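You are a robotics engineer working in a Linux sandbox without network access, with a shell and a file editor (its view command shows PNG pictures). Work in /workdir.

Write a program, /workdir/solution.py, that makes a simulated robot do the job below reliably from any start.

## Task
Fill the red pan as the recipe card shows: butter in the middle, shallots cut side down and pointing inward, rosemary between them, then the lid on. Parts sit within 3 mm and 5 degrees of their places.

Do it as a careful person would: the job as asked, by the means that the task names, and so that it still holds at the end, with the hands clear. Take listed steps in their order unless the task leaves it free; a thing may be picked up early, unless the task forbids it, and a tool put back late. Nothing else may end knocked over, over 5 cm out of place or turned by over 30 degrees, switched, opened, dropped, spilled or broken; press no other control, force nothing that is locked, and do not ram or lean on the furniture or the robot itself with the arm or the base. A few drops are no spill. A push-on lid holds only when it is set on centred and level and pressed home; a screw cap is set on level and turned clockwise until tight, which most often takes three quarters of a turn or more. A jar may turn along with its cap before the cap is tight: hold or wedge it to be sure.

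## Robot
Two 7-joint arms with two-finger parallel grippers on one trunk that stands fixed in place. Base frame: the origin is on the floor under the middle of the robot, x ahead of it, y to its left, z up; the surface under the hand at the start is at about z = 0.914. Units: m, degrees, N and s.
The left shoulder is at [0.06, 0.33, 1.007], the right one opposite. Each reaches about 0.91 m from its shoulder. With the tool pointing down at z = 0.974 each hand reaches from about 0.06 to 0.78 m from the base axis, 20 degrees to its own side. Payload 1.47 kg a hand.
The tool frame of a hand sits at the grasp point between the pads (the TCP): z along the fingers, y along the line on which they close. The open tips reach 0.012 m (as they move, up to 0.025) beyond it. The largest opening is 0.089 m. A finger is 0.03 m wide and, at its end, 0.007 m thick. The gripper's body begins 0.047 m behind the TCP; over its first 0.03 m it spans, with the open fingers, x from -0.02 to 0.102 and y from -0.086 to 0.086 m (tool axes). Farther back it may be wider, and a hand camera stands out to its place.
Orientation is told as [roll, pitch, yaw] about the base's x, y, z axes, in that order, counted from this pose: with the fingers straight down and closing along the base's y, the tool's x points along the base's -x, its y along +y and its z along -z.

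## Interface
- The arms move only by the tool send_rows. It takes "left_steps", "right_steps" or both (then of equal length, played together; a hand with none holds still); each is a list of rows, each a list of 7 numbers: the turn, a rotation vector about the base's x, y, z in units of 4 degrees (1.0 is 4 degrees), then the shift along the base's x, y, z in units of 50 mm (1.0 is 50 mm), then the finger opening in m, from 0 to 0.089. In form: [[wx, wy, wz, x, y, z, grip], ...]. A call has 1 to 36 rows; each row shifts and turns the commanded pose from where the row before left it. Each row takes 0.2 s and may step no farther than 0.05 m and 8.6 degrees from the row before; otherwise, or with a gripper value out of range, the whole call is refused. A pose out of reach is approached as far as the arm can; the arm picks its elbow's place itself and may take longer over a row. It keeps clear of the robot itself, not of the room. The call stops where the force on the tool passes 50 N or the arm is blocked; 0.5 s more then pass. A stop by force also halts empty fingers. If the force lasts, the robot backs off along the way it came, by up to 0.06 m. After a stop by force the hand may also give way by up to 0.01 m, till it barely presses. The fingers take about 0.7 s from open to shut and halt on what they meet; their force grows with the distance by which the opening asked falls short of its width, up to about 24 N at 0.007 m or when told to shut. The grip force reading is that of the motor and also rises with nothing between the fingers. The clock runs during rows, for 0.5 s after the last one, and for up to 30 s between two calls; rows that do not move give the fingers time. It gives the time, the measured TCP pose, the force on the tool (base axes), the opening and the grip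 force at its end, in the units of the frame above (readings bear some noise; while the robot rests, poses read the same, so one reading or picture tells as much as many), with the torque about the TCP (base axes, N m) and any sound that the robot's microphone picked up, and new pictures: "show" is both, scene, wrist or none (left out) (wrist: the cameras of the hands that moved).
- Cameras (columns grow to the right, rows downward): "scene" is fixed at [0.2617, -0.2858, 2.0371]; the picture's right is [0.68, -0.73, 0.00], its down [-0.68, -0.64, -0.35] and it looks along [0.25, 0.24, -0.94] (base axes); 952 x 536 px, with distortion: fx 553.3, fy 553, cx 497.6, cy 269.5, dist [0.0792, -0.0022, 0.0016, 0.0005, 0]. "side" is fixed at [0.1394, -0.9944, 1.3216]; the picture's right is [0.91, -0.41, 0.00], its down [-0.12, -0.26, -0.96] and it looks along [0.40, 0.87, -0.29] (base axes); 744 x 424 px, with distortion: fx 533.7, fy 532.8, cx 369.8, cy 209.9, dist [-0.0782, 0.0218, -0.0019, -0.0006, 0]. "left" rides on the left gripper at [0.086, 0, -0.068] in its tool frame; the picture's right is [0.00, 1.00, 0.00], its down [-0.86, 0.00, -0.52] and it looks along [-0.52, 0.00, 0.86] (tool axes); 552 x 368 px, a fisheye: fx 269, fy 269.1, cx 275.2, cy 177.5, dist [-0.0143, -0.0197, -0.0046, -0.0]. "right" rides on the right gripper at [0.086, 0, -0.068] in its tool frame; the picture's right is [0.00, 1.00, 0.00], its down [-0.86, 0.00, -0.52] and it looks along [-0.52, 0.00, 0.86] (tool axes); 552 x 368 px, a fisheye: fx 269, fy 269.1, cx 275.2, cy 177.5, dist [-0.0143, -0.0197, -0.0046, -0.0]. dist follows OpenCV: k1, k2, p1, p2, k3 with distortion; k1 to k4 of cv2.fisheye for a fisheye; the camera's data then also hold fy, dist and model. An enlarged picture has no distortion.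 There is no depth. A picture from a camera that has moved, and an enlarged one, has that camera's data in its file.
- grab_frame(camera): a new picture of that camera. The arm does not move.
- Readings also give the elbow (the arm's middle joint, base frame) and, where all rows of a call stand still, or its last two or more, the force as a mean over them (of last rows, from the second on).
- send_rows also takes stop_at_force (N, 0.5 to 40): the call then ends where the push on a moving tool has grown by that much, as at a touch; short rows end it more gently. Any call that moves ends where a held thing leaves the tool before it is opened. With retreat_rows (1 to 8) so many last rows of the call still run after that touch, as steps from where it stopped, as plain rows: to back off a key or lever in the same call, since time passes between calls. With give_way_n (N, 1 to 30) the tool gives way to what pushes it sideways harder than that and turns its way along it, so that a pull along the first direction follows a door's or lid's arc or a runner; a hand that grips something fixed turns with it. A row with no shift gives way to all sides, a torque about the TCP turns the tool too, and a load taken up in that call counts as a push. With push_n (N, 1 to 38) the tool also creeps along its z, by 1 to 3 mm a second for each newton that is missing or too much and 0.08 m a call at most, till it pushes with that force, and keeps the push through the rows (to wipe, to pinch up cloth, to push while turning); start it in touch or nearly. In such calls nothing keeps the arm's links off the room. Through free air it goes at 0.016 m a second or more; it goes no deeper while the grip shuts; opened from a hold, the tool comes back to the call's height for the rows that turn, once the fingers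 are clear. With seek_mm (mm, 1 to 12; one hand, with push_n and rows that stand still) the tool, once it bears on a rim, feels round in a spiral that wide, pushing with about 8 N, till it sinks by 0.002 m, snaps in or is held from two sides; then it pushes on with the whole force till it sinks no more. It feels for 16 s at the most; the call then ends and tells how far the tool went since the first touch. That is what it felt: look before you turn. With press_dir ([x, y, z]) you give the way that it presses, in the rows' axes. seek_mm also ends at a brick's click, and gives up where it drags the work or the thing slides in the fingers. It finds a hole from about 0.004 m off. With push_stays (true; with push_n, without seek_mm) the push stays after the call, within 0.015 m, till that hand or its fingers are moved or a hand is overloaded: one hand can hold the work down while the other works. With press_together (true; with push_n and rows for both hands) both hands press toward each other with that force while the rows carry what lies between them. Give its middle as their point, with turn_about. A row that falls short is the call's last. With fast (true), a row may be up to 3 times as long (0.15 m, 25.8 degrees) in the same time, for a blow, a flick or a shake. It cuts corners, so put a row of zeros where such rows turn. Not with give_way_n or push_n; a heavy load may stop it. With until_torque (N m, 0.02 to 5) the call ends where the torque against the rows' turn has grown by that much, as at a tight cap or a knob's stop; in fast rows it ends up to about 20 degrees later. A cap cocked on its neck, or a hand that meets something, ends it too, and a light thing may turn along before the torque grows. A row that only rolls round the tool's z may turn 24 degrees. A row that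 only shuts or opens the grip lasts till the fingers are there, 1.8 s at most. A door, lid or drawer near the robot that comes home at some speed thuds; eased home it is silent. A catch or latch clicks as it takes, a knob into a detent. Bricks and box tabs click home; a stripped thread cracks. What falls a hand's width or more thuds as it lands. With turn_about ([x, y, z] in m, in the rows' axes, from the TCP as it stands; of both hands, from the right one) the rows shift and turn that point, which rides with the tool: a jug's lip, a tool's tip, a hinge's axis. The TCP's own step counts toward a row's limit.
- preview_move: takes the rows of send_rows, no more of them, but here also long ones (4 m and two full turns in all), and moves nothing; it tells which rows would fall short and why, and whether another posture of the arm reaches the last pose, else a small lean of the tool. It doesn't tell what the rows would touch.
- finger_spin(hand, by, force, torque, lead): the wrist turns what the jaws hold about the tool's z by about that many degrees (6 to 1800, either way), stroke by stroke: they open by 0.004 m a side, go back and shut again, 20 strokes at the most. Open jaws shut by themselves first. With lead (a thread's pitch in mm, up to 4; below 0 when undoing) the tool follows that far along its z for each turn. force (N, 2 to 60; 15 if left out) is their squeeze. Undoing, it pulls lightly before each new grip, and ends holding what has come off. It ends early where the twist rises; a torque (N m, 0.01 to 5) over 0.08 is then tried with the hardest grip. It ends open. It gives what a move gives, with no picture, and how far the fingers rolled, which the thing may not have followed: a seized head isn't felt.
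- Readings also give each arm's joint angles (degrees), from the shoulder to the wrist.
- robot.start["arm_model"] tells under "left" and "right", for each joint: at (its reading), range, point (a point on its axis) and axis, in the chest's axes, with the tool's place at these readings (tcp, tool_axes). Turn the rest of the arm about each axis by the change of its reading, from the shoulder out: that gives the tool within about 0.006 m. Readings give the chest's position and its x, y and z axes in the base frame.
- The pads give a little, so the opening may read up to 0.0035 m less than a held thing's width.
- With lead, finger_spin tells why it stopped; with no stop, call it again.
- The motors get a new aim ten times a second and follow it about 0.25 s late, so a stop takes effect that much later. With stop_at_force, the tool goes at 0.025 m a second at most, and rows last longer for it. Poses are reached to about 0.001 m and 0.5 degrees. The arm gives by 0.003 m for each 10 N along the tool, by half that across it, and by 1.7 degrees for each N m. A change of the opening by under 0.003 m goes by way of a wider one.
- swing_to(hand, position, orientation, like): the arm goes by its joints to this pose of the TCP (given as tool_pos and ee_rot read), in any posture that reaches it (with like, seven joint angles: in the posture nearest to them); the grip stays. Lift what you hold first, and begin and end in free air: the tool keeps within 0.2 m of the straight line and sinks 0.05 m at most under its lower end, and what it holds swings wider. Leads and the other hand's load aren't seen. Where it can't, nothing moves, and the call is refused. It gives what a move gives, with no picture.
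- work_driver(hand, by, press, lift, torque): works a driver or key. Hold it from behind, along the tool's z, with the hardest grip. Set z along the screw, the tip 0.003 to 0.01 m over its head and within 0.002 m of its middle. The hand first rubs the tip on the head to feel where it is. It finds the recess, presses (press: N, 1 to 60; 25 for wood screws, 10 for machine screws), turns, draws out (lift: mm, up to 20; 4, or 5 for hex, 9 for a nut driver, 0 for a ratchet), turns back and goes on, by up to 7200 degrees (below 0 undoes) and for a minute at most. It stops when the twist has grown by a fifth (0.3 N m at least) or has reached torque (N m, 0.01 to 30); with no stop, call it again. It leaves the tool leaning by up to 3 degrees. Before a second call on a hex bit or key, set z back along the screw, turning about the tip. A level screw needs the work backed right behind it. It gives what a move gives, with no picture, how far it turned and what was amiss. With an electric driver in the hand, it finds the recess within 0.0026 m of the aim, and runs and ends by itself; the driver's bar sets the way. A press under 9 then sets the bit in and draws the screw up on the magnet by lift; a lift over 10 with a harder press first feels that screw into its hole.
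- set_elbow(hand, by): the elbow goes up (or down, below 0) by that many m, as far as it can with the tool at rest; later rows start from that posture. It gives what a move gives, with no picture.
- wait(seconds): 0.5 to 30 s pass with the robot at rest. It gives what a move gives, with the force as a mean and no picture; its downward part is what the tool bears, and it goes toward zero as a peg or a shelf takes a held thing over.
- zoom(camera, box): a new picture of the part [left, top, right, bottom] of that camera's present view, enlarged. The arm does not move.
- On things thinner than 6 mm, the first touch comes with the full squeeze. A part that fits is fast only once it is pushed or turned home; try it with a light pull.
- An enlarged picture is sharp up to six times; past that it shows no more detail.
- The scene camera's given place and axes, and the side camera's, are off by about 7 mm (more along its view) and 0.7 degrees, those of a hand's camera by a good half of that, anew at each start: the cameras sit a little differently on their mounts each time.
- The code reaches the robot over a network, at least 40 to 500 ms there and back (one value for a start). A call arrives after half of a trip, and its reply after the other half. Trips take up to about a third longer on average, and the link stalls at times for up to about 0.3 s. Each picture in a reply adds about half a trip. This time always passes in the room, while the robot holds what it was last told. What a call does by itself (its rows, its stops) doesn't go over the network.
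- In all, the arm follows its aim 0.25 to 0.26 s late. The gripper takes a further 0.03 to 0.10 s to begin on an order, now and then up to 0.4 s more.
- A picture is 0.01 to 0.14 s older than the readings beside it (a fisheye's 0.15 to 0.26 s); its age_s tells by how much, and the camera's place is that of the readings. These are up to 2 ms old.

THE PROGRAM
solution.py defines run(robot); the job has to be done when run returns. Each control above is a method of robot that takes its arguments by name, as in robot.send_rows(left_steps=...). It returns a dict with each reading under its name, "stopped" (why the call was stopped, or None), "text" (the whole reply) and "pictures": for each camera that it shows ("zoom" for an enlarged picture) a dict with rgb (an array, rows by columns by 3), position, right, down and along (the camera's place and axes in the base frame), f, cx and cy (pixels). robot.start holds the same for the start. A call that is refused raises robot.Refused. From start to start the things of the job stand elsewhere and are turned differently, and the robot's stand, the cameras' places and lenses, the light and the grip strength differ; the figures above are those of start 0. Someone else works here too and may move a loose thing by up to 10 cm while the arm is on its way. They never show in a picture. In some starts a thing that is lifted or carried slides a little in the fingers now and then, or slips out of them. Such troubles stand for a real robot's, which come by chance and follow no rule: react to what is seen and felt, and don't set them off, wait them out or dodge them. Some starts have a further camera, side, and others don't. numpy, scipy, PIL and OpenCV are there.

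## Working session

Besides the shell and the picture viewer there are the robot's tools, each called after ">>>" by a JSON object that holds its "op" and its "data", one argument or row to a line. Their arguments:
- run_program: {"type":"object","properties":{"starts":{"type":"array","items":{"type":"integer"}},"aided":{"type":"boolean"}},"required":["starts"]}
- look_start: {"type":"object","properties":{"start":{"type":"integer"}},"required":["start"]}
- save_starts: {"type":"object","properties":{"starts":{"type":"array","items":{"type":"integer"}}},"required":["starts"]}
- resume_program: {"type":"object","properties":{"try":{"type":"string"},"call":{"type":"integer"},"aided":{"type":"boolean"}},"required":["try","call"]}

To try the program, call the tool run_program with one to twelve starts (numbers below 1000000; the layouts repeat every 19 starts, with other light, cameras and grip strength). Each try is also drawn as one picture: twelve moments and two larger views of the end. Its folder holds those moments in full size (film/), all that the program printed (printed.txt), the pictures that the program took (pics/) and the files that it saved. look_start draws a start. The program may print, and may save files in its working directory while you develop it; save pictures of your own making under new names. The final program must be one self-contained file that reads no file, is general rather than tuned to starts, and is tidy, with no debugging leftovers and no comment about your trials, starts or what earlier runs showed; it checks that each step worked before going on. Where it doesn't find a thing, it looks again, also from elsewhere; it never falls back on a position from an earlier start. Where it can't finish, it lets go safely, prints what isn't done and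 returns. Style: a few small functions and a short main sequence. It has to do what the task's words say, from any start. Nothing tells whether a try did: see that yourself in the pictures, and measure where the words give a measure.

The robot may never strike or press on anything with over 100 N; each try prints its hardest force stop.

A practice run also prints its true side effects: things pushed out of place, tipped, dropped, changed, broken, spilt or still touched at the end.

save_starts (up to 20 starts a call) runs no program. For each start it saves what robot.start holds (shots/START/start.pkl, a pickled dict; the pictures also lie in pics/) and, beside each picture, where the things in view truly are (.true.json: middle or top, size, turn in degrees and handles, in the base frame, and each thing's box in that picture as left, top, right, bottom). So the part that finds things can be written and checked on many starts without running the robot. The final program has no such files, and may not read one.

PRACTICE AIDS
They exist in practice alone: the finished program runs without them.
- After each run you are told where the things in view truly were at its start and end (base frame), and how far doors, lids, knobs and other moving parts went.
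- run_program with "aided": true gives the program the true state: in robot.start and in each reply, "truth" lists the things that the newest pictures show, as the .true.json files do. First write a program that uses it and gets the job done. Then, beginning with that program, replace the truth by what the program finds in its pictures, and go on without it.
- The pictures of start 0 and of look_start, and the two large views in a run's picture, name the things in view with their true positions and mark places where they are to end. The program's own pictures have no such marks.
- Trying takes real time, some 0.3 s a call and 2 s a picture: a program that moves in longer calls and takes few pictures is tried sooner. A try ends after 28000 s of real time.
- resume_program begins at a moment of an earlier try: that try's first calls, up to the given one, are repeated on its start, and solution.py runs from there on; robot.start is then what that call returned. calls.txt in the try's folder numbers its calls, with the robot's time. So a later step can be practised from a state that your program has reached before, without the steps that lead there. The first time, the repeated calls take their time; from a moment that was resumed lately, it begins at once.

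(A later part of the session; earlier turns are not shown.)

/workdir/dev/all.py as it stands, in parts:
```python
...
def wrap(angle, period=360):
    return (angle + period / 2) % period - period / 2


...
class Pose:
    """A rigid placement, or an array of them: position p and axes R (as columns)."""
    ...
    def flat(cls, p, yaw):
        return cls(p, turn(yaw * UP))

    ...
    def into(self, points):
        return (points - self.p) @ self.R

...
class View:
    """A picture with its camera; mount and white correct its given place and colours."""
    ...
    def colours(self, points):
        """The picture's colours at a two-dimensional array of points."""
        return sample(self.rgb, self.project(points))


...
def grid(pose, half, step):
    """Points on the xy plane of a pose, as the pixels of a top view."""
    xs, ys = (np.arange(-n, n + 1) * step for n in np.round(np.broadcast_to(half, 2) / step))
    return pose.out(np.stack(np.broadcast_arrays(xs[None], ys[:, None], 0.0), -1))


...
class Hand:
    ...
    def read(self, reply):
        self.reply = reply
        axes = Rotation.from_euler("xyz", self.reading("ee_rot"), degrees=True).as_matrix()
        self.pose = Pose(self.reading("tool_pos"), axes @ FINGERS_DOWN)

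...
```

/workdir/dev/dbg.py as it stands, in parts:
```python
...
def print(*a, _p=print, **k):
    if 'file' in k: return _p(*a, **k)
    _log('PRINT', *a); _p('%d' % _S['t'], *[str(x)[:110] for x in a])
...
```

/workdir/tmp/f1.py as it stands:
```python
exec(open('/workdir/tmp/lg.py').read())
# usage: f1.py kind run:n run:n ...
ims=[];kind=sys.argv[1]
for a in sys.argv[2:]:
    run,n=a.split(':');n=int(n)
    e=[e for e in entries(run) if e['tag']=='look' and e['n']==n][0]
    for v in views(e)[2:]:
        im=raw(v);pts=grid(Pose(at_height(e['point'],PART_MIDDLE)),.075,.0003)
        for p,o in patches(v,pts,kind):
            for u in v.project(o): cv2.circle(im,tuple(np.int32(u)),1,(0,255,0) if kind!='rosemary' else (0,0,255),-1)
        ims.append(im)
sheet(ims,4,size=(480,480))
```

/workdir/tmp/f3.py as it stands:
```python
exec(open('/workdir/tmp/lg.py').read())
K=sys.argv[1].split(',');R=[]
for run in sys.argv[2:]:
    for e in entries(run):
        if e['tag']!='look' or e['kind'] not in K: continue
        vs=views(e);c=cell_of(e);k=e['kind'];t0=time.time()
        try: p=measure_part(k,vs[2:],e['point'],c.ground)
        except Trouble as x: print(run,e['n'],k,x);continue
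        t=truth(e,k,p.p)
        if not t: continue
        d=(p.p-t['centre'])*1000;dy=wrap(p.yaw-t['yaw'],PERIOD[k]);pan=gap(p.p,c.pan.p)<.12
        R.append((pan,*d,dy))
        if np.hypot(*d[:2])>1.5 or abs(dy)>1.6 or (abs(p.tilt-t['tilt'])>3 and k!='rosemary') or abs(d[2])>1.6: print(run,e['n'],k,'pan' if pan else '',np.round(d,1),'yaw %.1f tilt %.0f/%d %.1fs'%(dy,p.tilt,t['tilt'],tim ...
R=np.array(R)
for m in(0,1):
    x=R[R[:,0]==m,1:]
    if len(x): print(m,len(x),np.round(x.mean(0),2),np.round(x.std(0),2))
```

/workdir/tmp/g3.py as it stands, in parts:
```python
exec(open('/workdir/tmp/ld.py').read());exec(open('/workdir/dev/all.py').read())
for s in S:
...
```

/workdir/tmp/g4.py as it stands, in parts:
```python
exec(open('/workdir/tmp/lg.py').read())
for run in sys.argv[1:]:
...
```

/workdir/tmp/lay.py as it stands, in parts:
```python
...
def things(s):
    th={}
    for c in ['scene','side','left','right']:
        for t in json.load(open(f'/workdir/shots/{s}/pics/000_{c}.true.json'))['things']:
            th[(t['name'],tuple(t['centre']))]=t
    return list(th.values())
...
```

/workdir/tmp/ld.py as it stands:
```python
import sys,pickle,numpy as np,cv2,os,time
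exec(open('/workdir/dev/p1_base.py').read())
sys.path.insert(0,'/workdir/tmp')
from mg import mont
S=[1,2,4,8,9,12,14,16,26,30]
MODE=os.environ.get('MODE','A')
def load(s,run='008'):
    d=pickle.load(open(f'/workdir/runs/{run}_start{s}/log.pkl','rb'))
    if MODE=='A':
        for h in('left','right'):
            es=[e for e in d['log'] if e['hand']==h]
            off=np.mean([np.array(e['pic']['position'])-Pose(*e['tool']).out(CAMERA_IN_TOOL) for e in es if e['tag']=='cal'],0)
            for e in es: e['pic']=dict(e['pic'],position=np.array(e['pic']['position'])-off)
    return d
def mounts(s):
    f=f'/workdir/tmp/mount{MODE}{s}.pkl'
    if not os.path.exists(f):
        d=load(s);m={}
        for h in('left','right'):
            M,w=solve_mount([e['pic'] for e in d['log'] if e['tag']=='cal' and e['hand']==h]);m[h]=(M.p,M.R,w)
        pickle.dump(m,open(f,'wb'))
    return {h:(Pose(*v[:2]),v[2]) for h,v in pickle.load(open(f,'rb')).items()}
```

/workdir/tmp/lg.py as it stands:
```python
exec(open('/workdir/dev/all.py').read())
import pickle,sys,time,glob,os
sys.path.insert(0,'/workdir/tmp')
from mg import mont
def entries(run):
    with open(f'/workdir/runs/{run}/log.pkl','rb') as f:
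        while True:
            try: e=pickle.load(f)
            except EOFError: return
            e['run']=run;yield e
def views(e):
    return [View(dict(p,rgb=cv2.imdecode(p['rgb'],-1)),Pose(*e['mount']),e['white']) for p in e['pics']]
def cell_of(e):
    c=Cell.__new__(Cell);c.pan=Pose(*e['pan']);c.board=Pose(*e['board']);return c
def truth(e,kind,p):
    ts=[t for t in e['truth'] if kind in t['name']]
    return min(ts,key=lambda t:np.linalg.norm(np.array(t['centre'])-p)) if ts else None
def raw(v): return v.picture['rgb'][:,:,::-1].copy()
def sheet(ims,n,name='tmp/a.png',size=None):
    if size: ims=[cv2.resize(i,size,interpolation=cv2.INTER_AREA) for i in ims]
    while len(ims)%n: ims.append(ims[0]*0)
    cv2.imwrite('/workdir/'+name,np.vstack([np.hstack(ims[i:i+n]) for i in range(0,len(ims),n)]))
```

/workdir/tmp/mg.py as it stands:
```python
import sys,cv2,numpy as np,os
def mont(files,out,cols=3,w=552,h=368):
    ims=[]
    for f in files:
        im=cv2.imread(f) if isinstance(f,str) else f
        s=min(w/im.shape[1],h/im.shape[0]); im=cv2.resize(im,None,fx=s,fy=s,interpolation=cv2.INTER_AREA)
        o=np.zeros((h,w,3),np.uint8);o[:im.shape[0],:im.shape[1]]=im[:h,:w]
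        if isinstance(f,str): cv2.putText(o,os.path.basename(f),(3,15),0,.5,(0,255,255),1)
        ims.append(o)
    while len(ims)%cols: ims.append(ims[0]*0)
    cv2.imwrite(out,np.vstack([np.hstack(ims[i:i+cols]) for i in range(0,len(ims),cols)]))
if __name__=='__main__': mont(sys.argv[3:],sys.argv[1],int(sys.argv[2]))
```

```bash
cd /workdir; for s in 38 39 43 45 49; do echo == $s; grep -v "spot_knob" runs/011_start$s/log.txt | grep -A30 -m1 " knob " | cut -c1-230; done
```

```text
== 38
 957.0 #530 knob [0.5209, -0.3811, 0.9583] {'name': 'glass pan lid', 'centre': [0.521, -0.381, 0.94], 'size': [0.242, 0.242, 0.052], 'yaw': -62.0, 'tilt': 0, 'foot_top_z': [0.914, 0.966]}
 957.0 #530 LID [[0.521, -0.381, 0.971], [0.521, -0.381, 0.975], [0.541, -0.395, 0.975], [0.541, -0.395, 1.034], [0.56, -0.125, 1.034], [0.56, -0.125, 1.015]] lean 0
 973.8 #541   took right p[0.5216, -0.3813, 0.9711] tw-0 lean0 j7 1 w35.4 g19.5 F[0.6, -1.0, 0.1] d[0.7, -0.2, -0.1] r[-0.3, 0.0, -0.4]
 982.4 #543   over right p[0.56, -0.1251, 1.0332] tw0 lean0 j7 -3 w35.4 g27.2 F[0.2, -0.2, -4.1]
 989.4 #548   stopped send_rows stopped in row 7 (right hand): the force on the tool changed by as much as was asked; the commanded pose now lies on the row's line, as far along as t
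 989.4 #548   down right p[0.56, -0.125, 1.015] tw0 lean0 j7 -3 w35.4 g27.0 F[-0.3, 0.6, -4.4] d[0.1, -0.1, 0.1] r[0.0, 0.2, 0.3]
 997.4 #556 knob [0.5607, -0.125, 1.0027] {'name': 'glass pan lid', 'centre': [0.56, -0.125, 0.983], 'size': [0.242, 0.242, 0.052], 'yaw': -33.0, 'tilt': 0, 'foot_top_z': [0.957, 1.009]}
 997.4 #556 PRINT Done: the pan is filled and its lid is on.
1002.5 #558 PRINT cpu 143 Rb> Ls~ Rs> Ls~ Rs> Ls~ Rs> Ls~ Rs> Ls~ Rs> Lr~ Rr> Rr>
== 39
1358.4 #642 knob [0.3915, -0.59, 0.9587] {'name': 'glass pan lid', 'centre': [0.391, -0.59, 0.94], 'size': [0.242, 0.242, 0.052], 'yaw': -91.0, 'tilt': 0, 'foot_top_z': [0.914, 0.966]}
1358.4 #642 LID [[0.392, -0.59, 0.972], [0.392, -0.59, 0.976], [0.398, -0.599, 0.976], [0.398, -0.599, 1.034], [0.46, -0.275, 1.034], [0.46, -0.275, 1.015]] lean 0
1376.6 #653   took right p[0.392, -0.5906, 0.9719] tw-0 lean0 j7 6 w35.7 g27.2 F[1.3, 0.2, -0.4] d[0.5, -0.6, 0.3] r[0.1, -0.1, -0.4]
1381.2 #655   stopped send_rows stopped in row 13 (right hand): the held thing left the tool; the commanded pose is now the measured one
1384.6 #657 PRINT lid: stopped in row 13 (right hand): the held thing left the tool; the commanded pose is now the measured one; looking again
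1408.1 #667   rim [-0.3, -0.1]
1428.1 #673 knob [0.3969, -0.5978, 0.9585] {'name': 'glass pan lid', 'centre': [0.397, -0.598, 0.94], 'size': [0.242, 0.242, 0.052], 'yaw': -90.0, 'tilt': 0, 'foot_top_z': [0.914, 0.966]}
1428.1 #673 LID [[0.397, -0.598, 0.971], [0.397, -0.598, 0.975], [0.397, -0.598, 0.975], [0.397, -0.598, 1.034], [0.46, -0.275, 1.034], [0.46, -0.275, 1.015]] lean 0
1445.8 #683   took right p[0.3969, -0.5979, 0.9708] tw-0 lean0 j7 1 w35.8 g26.9 F[0.2, -0.1, 0.8] d[-0.0, -0.1, -0.6] r[-0.1, -0.0, -0.0]
1454.5 #685   over right p[0.4607, -0.2743, 1.0344] tw-0 lean0 j7 -4 w35.8 g27.1 F[0.7, -0.8, -5.1]
1462.9 #690   stopped send_rows stopped in row 10 (right hand): the force on the tool changed by as much as was asked; the commanded pose now lies on the row's line, as far along as 
1462.9 #690   down right p[0.4604, -0.2759, 1.0141] tw0 lean0 j7 -3 w35.8 g27.0 F[0.1, 0.8, -3.2] d[0.6, -0.4, -0.8] r[-0.1, -0.0, 0.0]
1471.5 #698 knob [0.4612, -0.2757, 1.0031] {'name': 'glass pan lid', 'centre': [0.46, -0.276, 0.983], 'size': [0.242, 0.242, 0.052], 'yaw': -44.0, 'tilt': 0, 'foot_top_z': [0.957, 1.009]}
1471.5 #698 PRINT Done: the pan is filled and its lid is on.
1475.9 #700 PRINT cpu 259 Rb> Rb> Rs> Rs> Rs> N Ls~ Rs> Ls~ Rs> Ls~ Rs> Rs! Rs> Rr> Lr~ Rr>
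== 43
 853.8 #496 knob [0.553, -0.51, 0.9582] {'name': 'glass pan lid', 'centre': [0.553, -0.51, 0.94], 'size': [0.242, 0.242, 0.052], 'yaw': -93.0, 'tilt': 0, 'foot_top_z': [0.914, 0.966]}
 853.8 #496 LID [[0.553, -0.51, 0.971], [0.553, -0.51, 0.975], [0.571, -0.525, 0.975], [0.571, -0.525, 1.034], [0.61, -0.225, 1.034], [0.61, -0.225, 1.015]] lean 0
 870.0 #507   took right p[0.5529, -0.5096, 0.9704] tw-0 lean0 j7 2 w35.5 g21.7 F[0.6, 0.3, 0.2] d[-0.1, 0.4, -0.7] r[-0.3, 0.0, -0.1]
 879.0 #509   over right p[0.6125, -0.2245, 1.0334] tw0 lean0 j7 6 w35.5 g27.6 F[0.4, -0.1, -3.4]
 886.6 #514   stopped send_rows stopped in row 10 (right hand): the force on the tool changed by as much as was asked; the commanded pose now lies on the row's line, as far along as 
 886.6 #514   down right p[0.6105, -0.2254, 1.014] tw0 lean0 j7 6 w35.5 g27.6 F[-1.1, 0.6, -3.4] d[0.3, -0.1, -0.9] r[-0.1, -0.1, 0.1]
 894.0 #522 knob [0.6115, -0.2255, 1.0028] {'name': 'glass pan lid', 'centre': [0.611, -0.225, 0.983], 'size': [0.242, 0.242, 0.052], 'yaw': -62.0, 'tilt': 0, 'foot_top_z': [0.957, 1.009]}
 894.0 #522 PRINT Done: the pan is filled and its lid is on.
 898.3 #524 PRINT cpu 139 Rb> Rs> Rs> Rs! Rs! Rs> Rs> Rs! Ls~ Rs> Lr~ Rr> Rr>
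== 45
1352.0 #670 knob [0.892, -0.405, 0.959] {'name': 'glass pan lid', 'centre': [0.892, -0.405, 0.94], 'size': [0.242, 0.242, 0.052], 'yaw': -32.0, 'tilt': 0, 'foot_top_z': [0.914, 0.966]}
1352.0 #670 LID [[0.883, -0.404, 0.968], [0.883, -0.404, 0.972], [0.911, -0.402, 0.972], [0.903, -0.402, 1.03], [0.722, -0.165, 1.03], [0.722, -0.165, 1.011]] lean 45
1369.6 #681   took right p[0.883, -0.4045, 0.9681] tw-0 lean45 j7 -1 w34.9 g25.2 F[0.0, -0.1, -0.7] d[0.1, -0.3, -0.0] r[0.2, 0.2, 0.1]
1378.8 #683   over right p[0.7215, -0.1667, 1.0318] tw-0 lean45 j7 2 w34.9 g25.6 F[-0.2, -0.7, -4.5]
1386.4 #688   stopped send_rows stopped in row 8 (right hand): the force on the tool changed by as much as was asked; the commanded pose now lies on the row's line, as far along as t
1386.4 #688   down right p[0.7216, -0.1642, 1.0112] tw0 lean45 j7 2 w34.9 g25.8 F[0.5, -0.2, -2.6] d[-0.6, 0.5, 0.1] r[0.3, -0.1, 0.4]
1395.3 #696 knob [0.73, -0.162, 1.002] {'name': 'glass pan lid', 'centre': [0.73, -0.162, 0.983], 'size': [0.242, 0.242, 0.052], 'yaw': -13.0, 'tilt': 0, 'foot_top_z': [0.957, 1.009]}
1395.3 #696 PRINT Done: the pan is filled and its lid is on.
1400.7 #698 PRINT cpu 246 Rb> Ls~ Rs> Rs> Ls~ Ls~ Rs> Ls~ Ls~ Rs> Ls~ Rs> Rr~ Rr~ Rr> Lr~ Rr>
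== 49
1159.5 #605 knob [0.4691, -0.4407, 0.958] {'name': 'glass pan lid', 'centre': [0.469, -0.441, 0.94], 'size': [0.242, 0.242, 0.052], 'yaw': -89.0, 'tilt': 0, 'foot_top_z': [0.914, 0.966]}
1159.5 #605 LID [[0.469, -0.441, 0.971], [0.469, -0.441, 0.975], [0.469, -0.441, 0.975], [0.469, -0.441, 1.034], [0.51, -0.125, 1.034], [0.51, -0.125, 1.015]] lean 0
1183.4 #620 PRINT lid: the fingers shut on nothing; looking again
1206.1 #630   rim [-0.2, 2.9]
1223.7 #636 knob [0.5139, -0.4004, 0.9598] {'name': 'glass pan lid', 'centre': [0.513, -0.401, 0.94], 'size': [0.242, 0.242, 0.052], 'yaw': -86.0, 'tilt': 0, 'foot_top_z': [0.914, 0.966]}
1223.7 #636 LID [[0.514, -0.4, 0.973], [0.514, -0.4, 0.977], [0.514, -0.4, 0.977], [0.514, -0.4, 1.034], [0.51, -0.125, 1.034], [0.51, -0.125, 1.015]] lean 0
1239.2 #645   took right p[0.5136, -0.4005, 0.9722] tw0 lean0 j7 -0 w35.8 g18.0 F[-1.2, -0.3, 0.3] d[-0.3, -0.1, -0.5] r[0.1, 0.3, 0.3]
1247.2 #647   over right p[0.5095, -0.1248, 1.034] tw-0 lean0 j7 1 w35.8 g25.4 F[-0.4, 0.5, -4.1]
1252.8 #650   stopped send_rows stopped in row 8 (right hand): the force on the tool changed by as much as was asked; the commanded pose now lies on the row's line, as far along as t
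1252.8 #650   down right p[0.5097, -0.1252, 1.0155] tw0 lean0 j7 1 w35.8 g25.6 F[0.3, 0.4, -4.7] d[-0.4, -0.1, 0.6] r[0.0, -0.1, 0.2]
1260.9 #658 knob [0.5109, -0.1248, 1.0038] {'name': 'glass pan lid', 'centre': [0.51, -0.125, 0.983], 'size': [0.242, 0.242, 0.052], 'yaw': -53.0, 'tilt': 0, 'foot_top_z': [0.957, 1.009]}
1260.9 #658 PRINT Done: the pan is filled and its lid is on.
1265.6 #660 PRINT cpu 208 Lb~ Rb> Ls~ Rs> Rs> Rs> Ls~ Rs> Ls~ Rs> Rr> Rr> Rr! Rr! Rr!
```

```bash
cd /workdir; OMP_NUM_THREADS=1 python tmp/f3.py rosemary 011_start{38,39,40,41,42,43} > tmp/A.txt & OMP_NUM_THREADS=1 python tmp/f3.py rosemary 011_start{44,45,46,48,49} > tmp/B.txt; wait; cat tmp/A.txt tmp/B.txt; OMP_NUM_THREADS=1 python tmp/f1.py rosemary 011_start49:456 011_start49:486 011_start49:406 011_start40:538; grep -h "inspect shallot" runs/011_start*/log.txt | awk '{print $0}' | python -c "
import sys,re,numpy as np
R=[]
for l in sys.stdin:
    m=re.search(r'err \[(.*?)\] yaw (\S+) tilt (\d+)/(\d+)',l)
    if not m: continue
    e=eval(m[1]);y=float(m[2]);R.append((*e,y))
    if np.hypot(*e[:2])>1.8 or abs(y)>2 or abs(int(m[3])-int(m[4]))>4: print(l.strip())
print(len(R),np.mean(R,0),np.std(R,0))"
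```

```text
011_start39 485 rosemary  [-0.7  0.5 -3. ] yaw -1.5 tilt 0/7 0.4s
011_start40 538 rosemary pan [ 2.5 -1.6  0. ] yaw 2.2 tilt 0/90 0.5s
011_start40 563 rosemary pan [ 2.3 -1.7  0. ] yaw 2.2 tilt 0/90 0.5s
011_start40 584 rosemary pan [ 2.7 -1.4  0. ] yaw 1.9 tilt 0/90 0.5s
011_start40 632 rosemary pan [ 2.9 -1.3  0. ] yaw 2.0 tilt 0/90 0.5s
0 17 [-0.02 -0.03 -0.18  0.12] [0.49 0.48 0.7  0.54]
1 26 [ 0.57 -0.33  0.    0.42] [1.04 0.63 0.   0.77]
011_start44 517 rosemary  [-0.7  0.1  1.6] yaw -0.2 tilt 12/16 0.5s
011_start45 518 rosemary  [1.5 1.1 0. ] yaw -3.3 tilt 0/135 0.5s
011_start49 406 rosemary pan [ 2.9 -1.2  0. ] yaw 3.0 tilt 0/135 0.6s
011_start49 431 rosemary pan [ 3.1 -1.4  0. ] yaw 2.4 tilt 0/135 0.6s
011_start49 456 rosemary the pictures of the rosemary do not agree
011_start49 486 rosemary the pictures of the rosemary do not agree
0 15 [ 0.09 -0.01  0.11 -0.22] [0.71 0.48 0.42 0.89]
1 24 [ 0.34 -0.15  0.    0.22] [0.95 0.55 0.   0.86]
769.7 #309 inspect shallot [0.4818, 0.18, 0.9314] 40.3 tilt 17 err [0.8, -1.0, 1.4] yaw -0.7 tilt 17/22
297.5 #127 inspect shallot [0.6391, 0.1595, 0.9299] -125.5 tilt 24 err [1.1, -0.5, -0.1] yaw 0.5 tilt 24/18
270.9 #108 inspect shallot [0.6393, 0.2088, 0.9298] -88.8 tilt 14 err [-1.7, -0.2, 0.8] yaw 0.2 tilt 14/22
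218 [ 1.66055046e-01 -6.97247706e-02  5.16055046e-01 -4.58715596e-04] [0.44012512 0.38048848 0.1396885  0.49627028]
```

View /workdir/tmp/a.png

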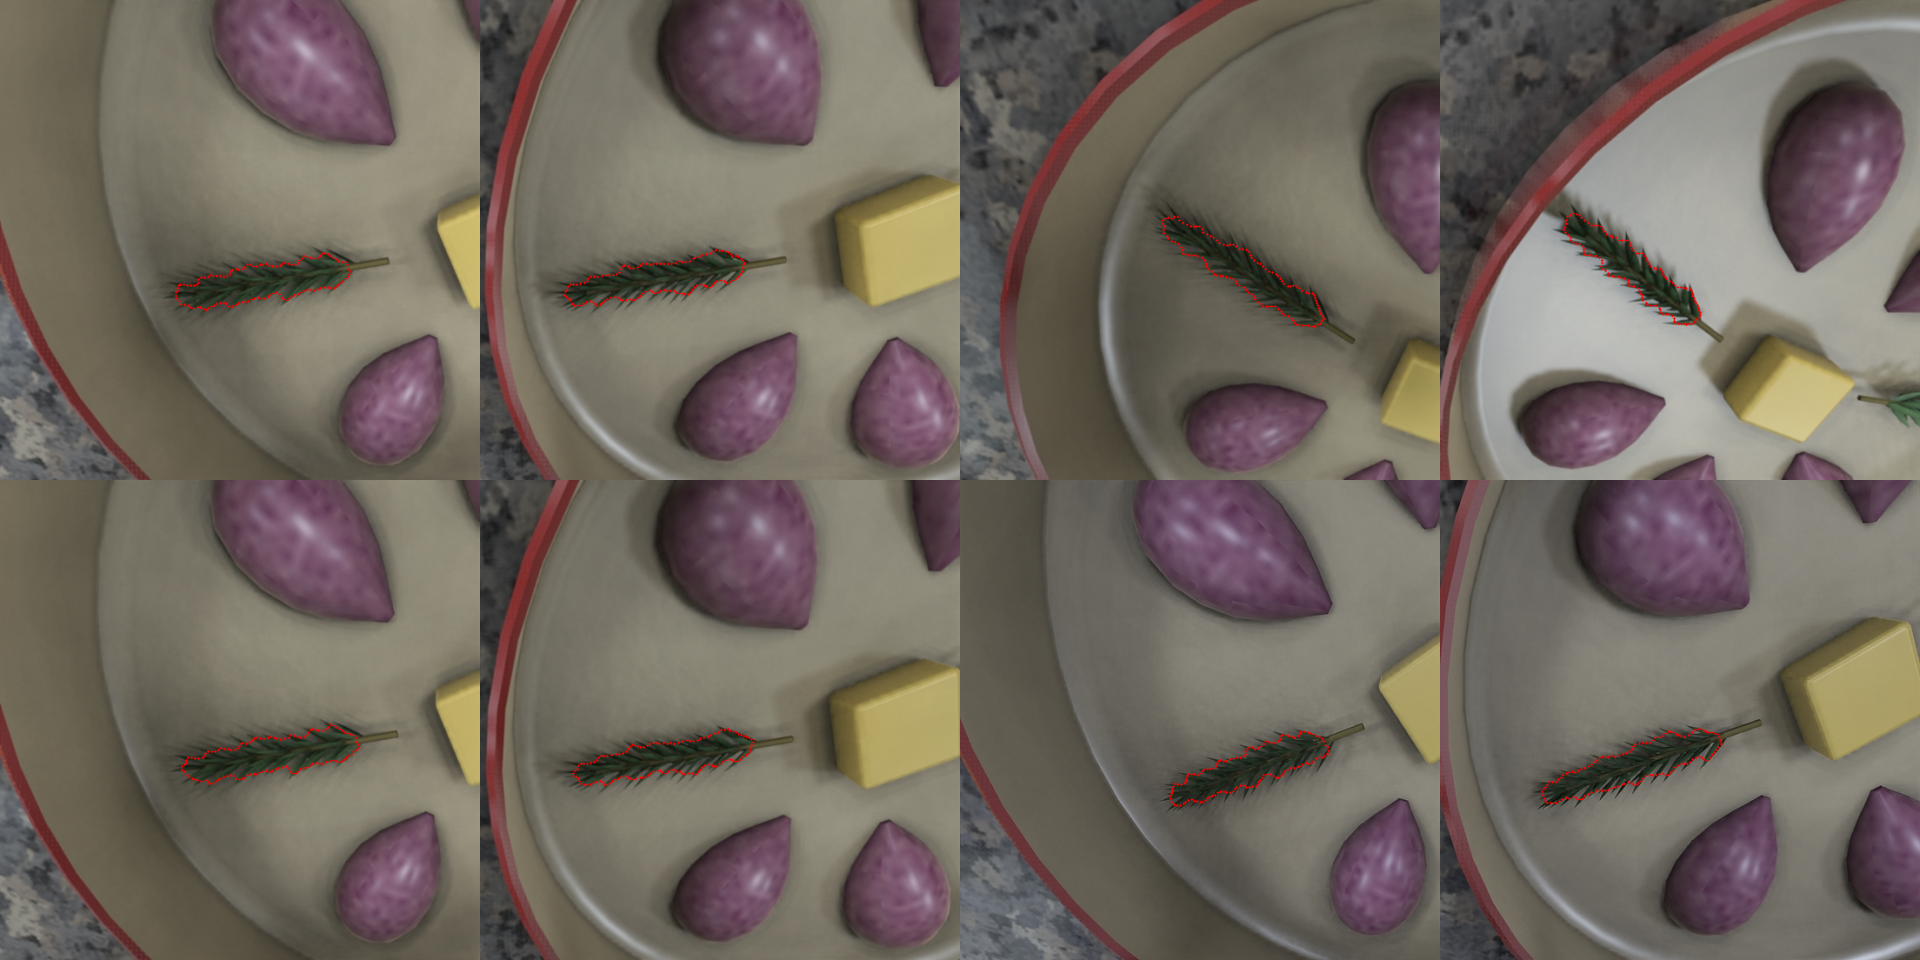

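```bash
cd /workdir; cat > tmp/g5.py <<'EOF'
exec(open('/workdir/tmp/lg.py').read())
ims=[];seen=set()
for run in sys.argv[1:]:
  for e in entries(run):
    if e['tag']!='look' or e['kind']!='rosemary': continue
    t=truth(e,'rosemary',e['point'])
    if not t or t['foot_top_z'][1]-t['foot_top_z'][0]>.0235: continue
    key=(run,tuple(np.round(np.array(t['centre'])/.02)))
    if key in seen: continue
    seen.add(key)
    pts=grid(Pose.flat(t['centre'],t['yaw']),(.046,.014),.0002)
    for v in views(e)[2:]:
        im=np.uint8(np.clip(v.colours(pts)*e['white'],0,255))[:,:,::-1].copy()
        for x in(-36,36): cv2.line(im,(230+x*5,0),(230+x*5,30),(0,0,255));cv2.line(im,(230+x*5,110),(230+x*5,140),(0,0,255))
        cv2.line(im,(0,70),(30,70),(0,0,255));cv2.line(im,(430,70),(460,70),(0,0,255));cv2.putText(im,'%s %d r%d'%(run[-2:],e['n'],t['tilt']),(100,14),0,.45,(255,255,0))
        ims.append(im)
sheet(ims[:52],4)
EOF
OMP_NUM_THREADS=1 python tmp/g5.py 011_start{40,49,45,48,42,41}
```

```text
(no output)
```

View /workdir/tmp/a.png

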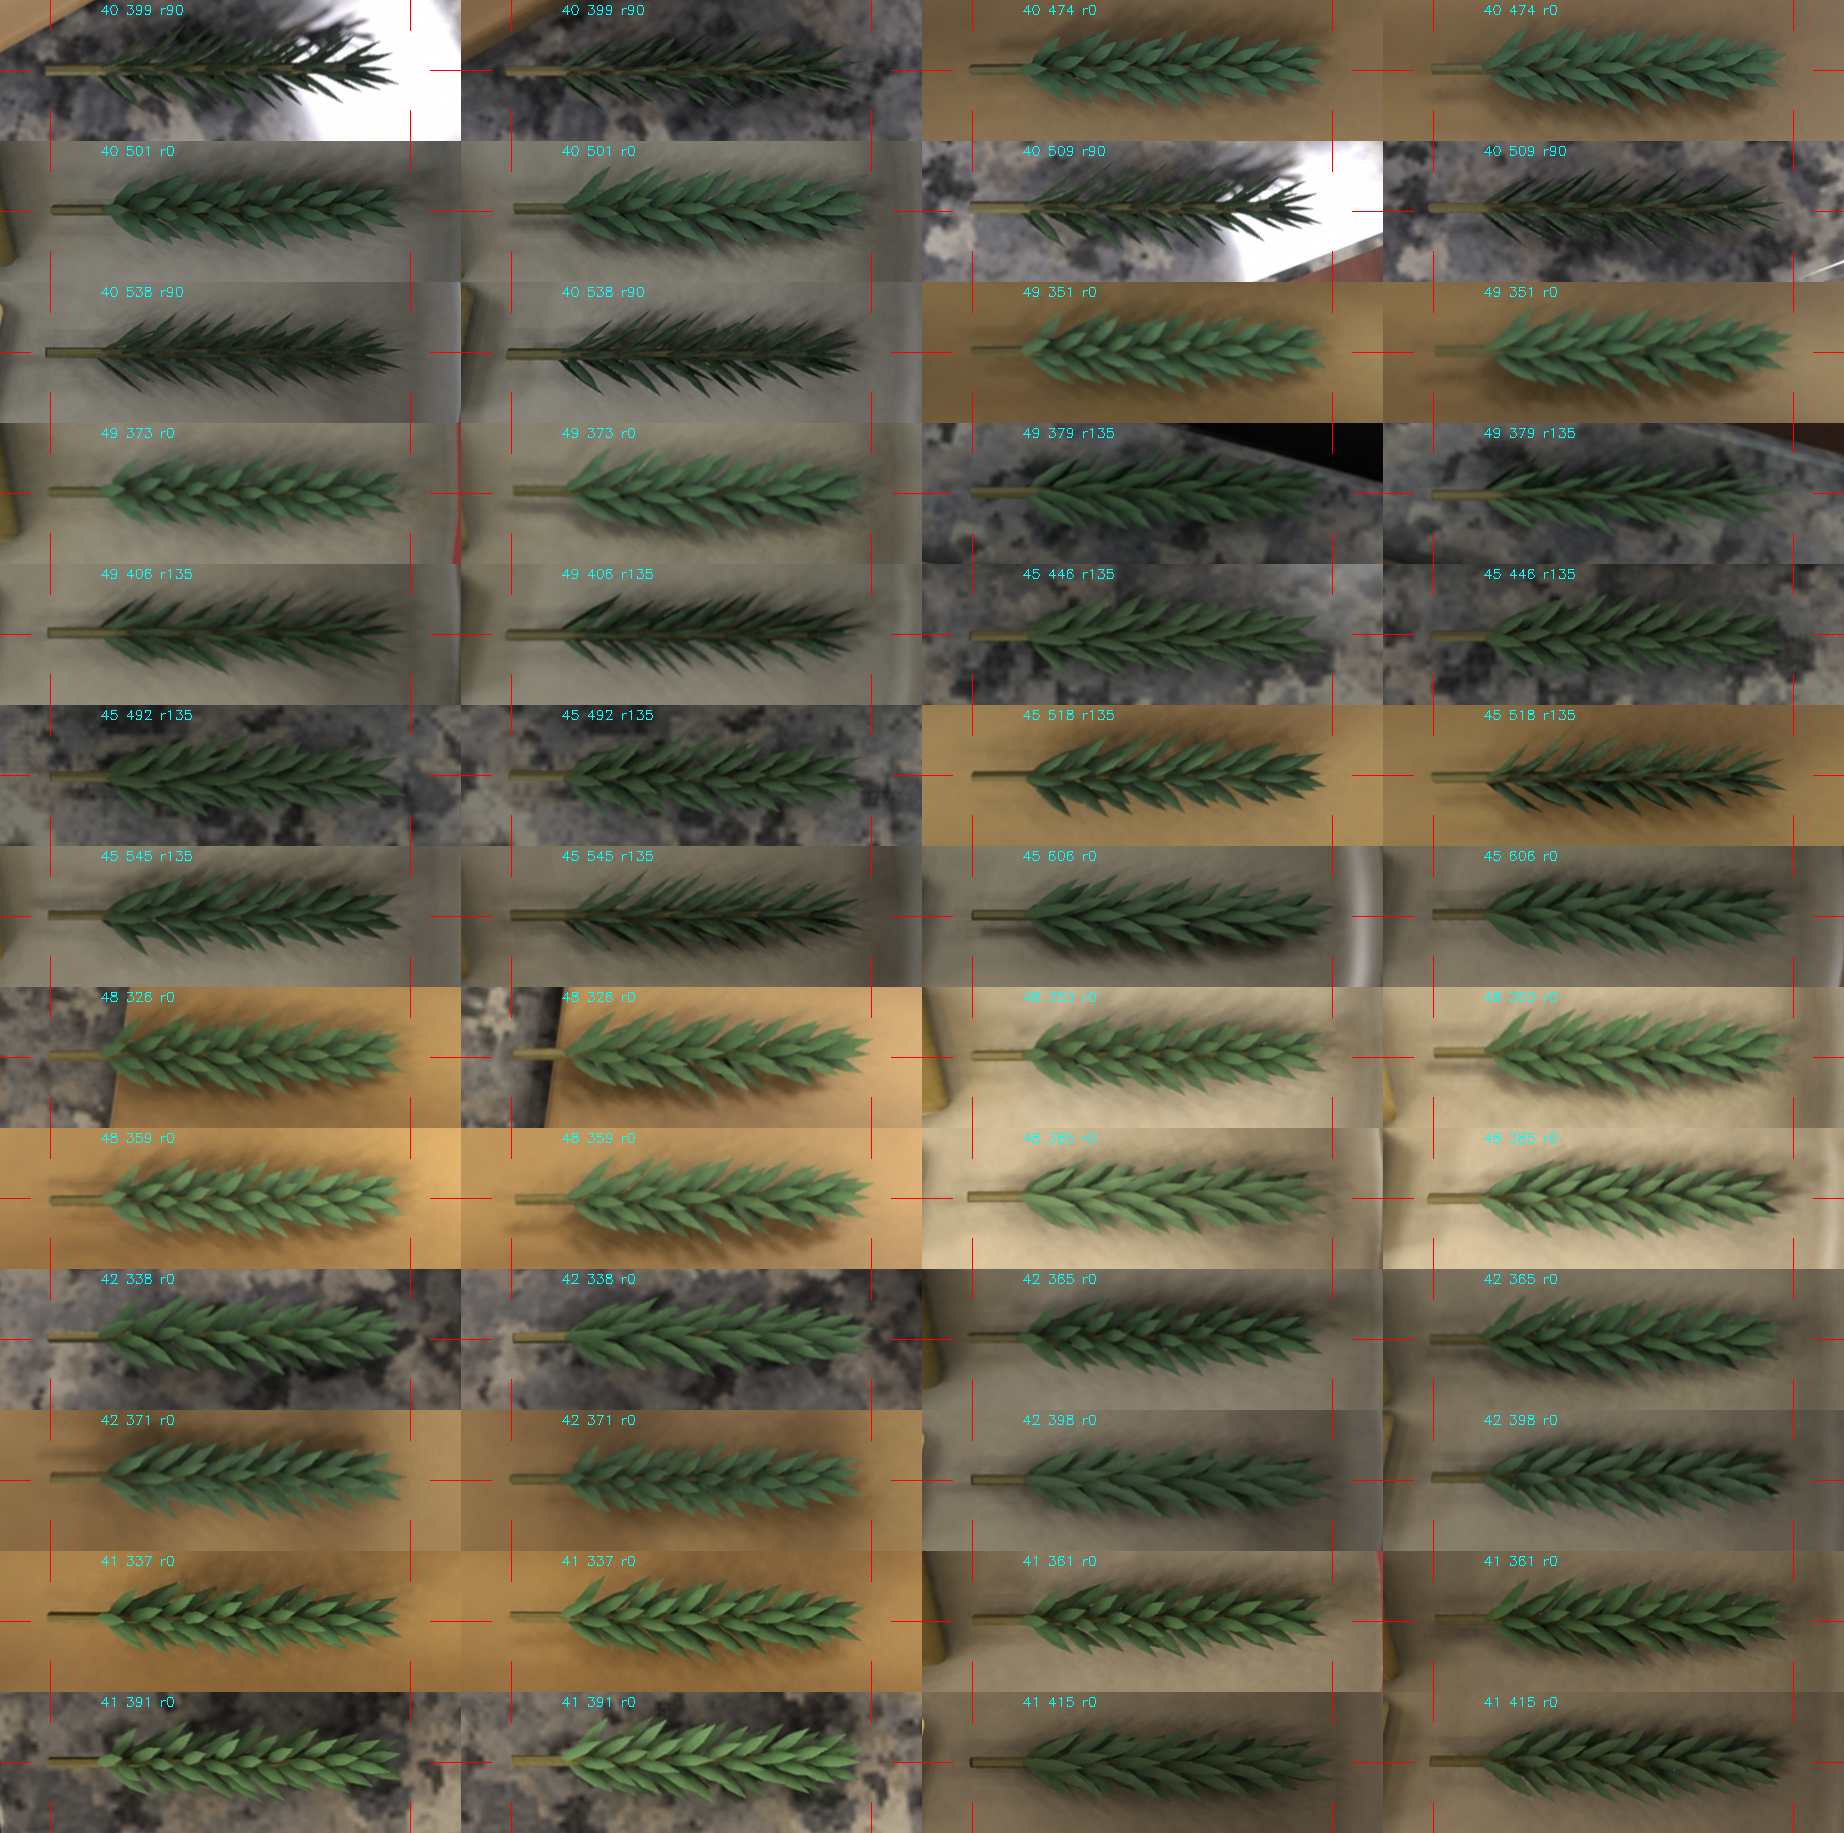

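```bash
cd /workdir; cat > tmp/g6.py <<'EOF'
exec(open('/workdir/tmp/fake.py').read())
for n in range(19):
    T=things(n);b=[t for t in T if 'bamboo' in t['name']][0];B=Pose.flat(b['centre'],b['yaw'])
    out=[]
    for t in T:
        if 'rosem' in t['name'] or 'butter' in t['name']:
            l=B.into(np.array(t['centre']));e=np.abs(l[:2])-[.115,.14]
            out.append('%s tilt %3d h %2.0f off %3.0f rel %3.0f'%(t['name'][:4],t['tilt'],1000*np.diff(t['foot_top_z'])[0],1000*e.max(),wrap(t['yaw']-b['yaw']+90*(e.argmax()==0),180)))
    print('%2d'%n,' | '.join(out))
EOF
python tmp/g6.py; cat tmp/cardall.py | head -30
```

```text
 0 butt tilt   0 h 17 off -79 rel -37 | rose tilt   0 h 16 off -60 rel -84 | rose tilt   0 h 16 off  45 rel  -1
 1 butt tilt   0 h 17 off -44 rel  16 | rose tilt   7 h 24 off  34 rel -72 | rose tilt   0 h 16 off  13 rel  -8
 2 butt tilt   0 h 17 off -52 rel  77 | rose tilt  18 h 36 off  20 rel -53 | rose tilt  90 h 16 off  25 rel  29
 3 butt tilt   0 h 17 off -72 rel  33 | rose tilt   0 h 16 off -25 rel  -1 | rose tilt   0 h 16 off  68 rel -86
 4 butt tilt   0 h 17 off -29 rel  27 | rose tilt   0 h 16 off  50 rel -61 | rose tilt   0 h 16 off -30 rel  -5
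 5 butt tilt   0 h 17 off  -6 rel  57 | rose tilt   0 h 16 off  33 rel -58 | rose tilt   0 h 16 off  30 rel  20
 6 butt tilt   0 h 17 off -17 rel -23 | rose tilt  16 h 35 off  23 rel -77 | rose tilt   0 h 16 off -69 rel -14
 7 butt tilt   0 h 17 off -58 rel -69 | rose tilt  25 h 46 off   6 rel -68 | rose tilt 135 h 22 off  18 rel  -2
 8 butt tilt  90 h 28 off  20 rel -76 | rose tilt   9 h 28 off  27 rel  59 | rose tilt   0 h 16 off -43 rel   8
 9 butt tilt  27 h 28 off  17 rel -78 | rose tilt  19 h 38 off  18 rel  82 | rose tilt   0 h 16 off -16 rel  53
10 butt tilt   0 h 17 off  40 rel   9 | rose tilt   0 h 16 off -28 rel  82 | rose tilt   0 h 16 off -75 rel -83
11 butt tilt  36 h 30 off  12 rel  -4 | rose tilt 135 h 22 off  25 rel -15 | rose tilt   0 h 16 off -58 rel  -7
12 butt tilt   0 h 17 off -33 rel  19 | rose tilt   0 h 16 off  30 rel  -8 | rose tilt  45 h 22 off  16 rel -17
13 butt tilt   0 h 17 off -79 rel -48 | rose tilt   0 h 16 off -56 rel -84 | rose tilt 180 h 16 off  33 rel  34
14 butt tilt  32 h 35 off   7 rel -41 | rose tilt  90 h 16 off  29 rel -35 | rose tilt   0 h 16 off -30 rel  78
15 butt tilt   0 h 17 off  29 rel  25 | rose tilt  19 h 39 off  17 rel -75 | rose tilt   0 h 16 off -81 rel  30
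16 butt tilt   0 h 17 off -38 rel -51 | rose tilt   0 h 16 off  50 rel  -2 | rose tilt   0 h 16 off -27 rel   7
17 butt tilt   0 h 17 off -38 rel -47 | rose tilt   0 h 16 off -93 rel -79 | rose tilt   0 h 16 off -19 rel -10
18 butt tilt   0 h 17 off -49 rel  66 | rose tilt   0 h 16 off -97 rel  -7 | rose tilt   0 h 16 off  36 rel  47
import cv2,numpy as np,pickle
ref=cv2.imread('runs/002_start0/z6.png')
src=np.float32([[345,19],[785,328],[533,519],[188,244]])
W,H=900,560
M=cv2.getPerspectiveTransform(src,np.float32([[0,0],[W,0],[W,H],[0,H]]))
card=cv2.warpPerspective(ref,M,(W,H),flags=cv2.INTER_CUBIC)
cv2.imwrite('tmp/card.png',card)
sift=cv2.SIFT_create()
k0,d0=sift.detectAndCompute(cv2.cvtColor(card,6),None)
outs=[]
for s in range(19):
    st=pickle.load(open(f'shots/{s}/start.pkl','rb'))
    best=None
    for c in ['scene','side']:
        p=st['pictures'][c]
        K=np.array([[p['f'],0,p['cx']],[0,p['fy'],p['cy']],[0,0,1]])
        im=cv2.undistort(np.ascontiguousarray(p['rgb'][:,:,::-1]),K,p['dist'])
        im=cv2.resize(im,None,fx=3,fy=3,interpolation=cv2.INTER_CUBIC)
        k,d=sift.detectAndCompute(cv2.cvtColor(im,6),None)
        m=[a for a,b in cv2.BFMatcher().knnMatch(d0,d,2) if a.distance<.8*b.distance]
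        if len(m)<8: continue
        Hm,inl=cv2.findHomography(np.float32([k[a.trainIdx].pt for a in m]),np.float32([k0[a.queryIdx].pt for a in m]),cv2.RANSAC,4)
        if Hm is None: continue
        if best is None or inl.sum()>best[0]: best=(inl.sum(),cv2.warpPerspective(im,Hm,(W,H)))
    o=cv2.resize(best[1],(450,280),interpolation=cv2.INTER_AREA) if best else np.zeros((280,450,3),np.uint8)
    cv2.putText(o,f'{s}',(380,25),0,.8,(0,0,255),2)
    outs.append(o)
outs.append(outs[0]*0)
cv2.imwrite('tmp/cards.png',np.vstack([np.hstack(outs[i:i+4]) for i in range(0,20,4)]))
```

View /workdir/tmp/card.png

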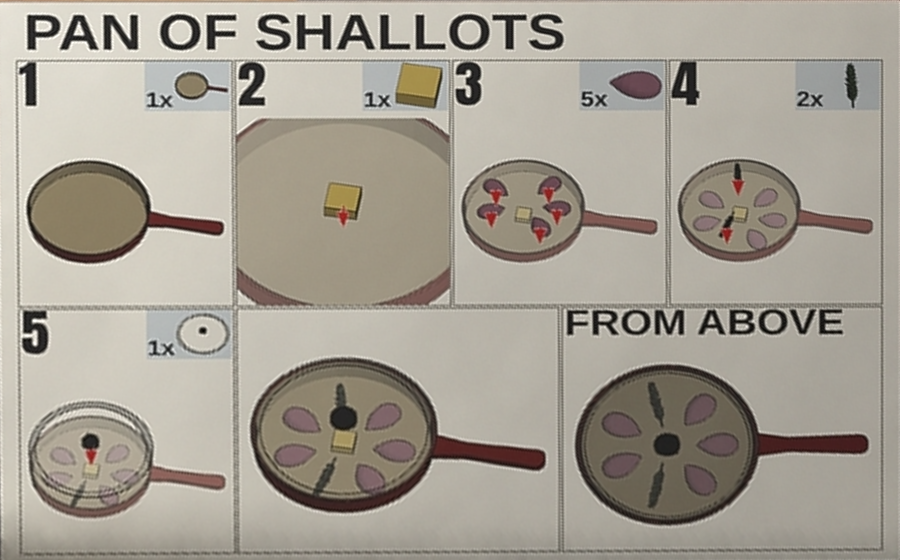

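```bash
cd /workdir; cat > tmp/g7.py <<'EOF'
exec(open('/workdir/tmp/ld.py').read());exec(open('/workdir/dev/all.py').read())
ims=[]
for s in (12,14,2,26,30,4,16):
    m=mounts(s);d=load(s);E=[e for e in d['log'] if e['tag']=='part']
    for e in E:
        t=e['t']
        if 'rosem' not in t['name'] or np.diff(t['foot_top_z'])[0]>.0235: continue
        v=View(e['pic'],*m['left']);P=Pose.flat(t['centre'],t['yaw'])
        pts=grid(P,(.04,.011),.000125);ray=P.into(v.pose.p)
        im=np.uint8(np.clip(v.colours(pts)*110,0,255))[:,:,::-1].copy()
        cv2.putText(im,'%d r%d view roll %.0f pitch %.0f'%(s,t['tilt'],np.degrees(np.arctan2(ray[1],ray[2])),np.degrees(np.arctan2(ray[0],ray[2]))),(10,14),0,.5,(255,255,0))
        ims.append(im)
ims=ims[:24]
cv2.imwrite('tmp/a.png',np.vstack([np.hstack(ims[i:i+2]) for i in range(0,len(ims)-1,2)]))
EOF
OMP_NUM_THREADS=1 python tmp/g7.py; ls runs/006_start13 | head
```

```text
calls.txt
film
film.png
log.pkl
pics
printed.txt
solution.py
x00_pre.png
x01_sha.png
x02_pre.png
```

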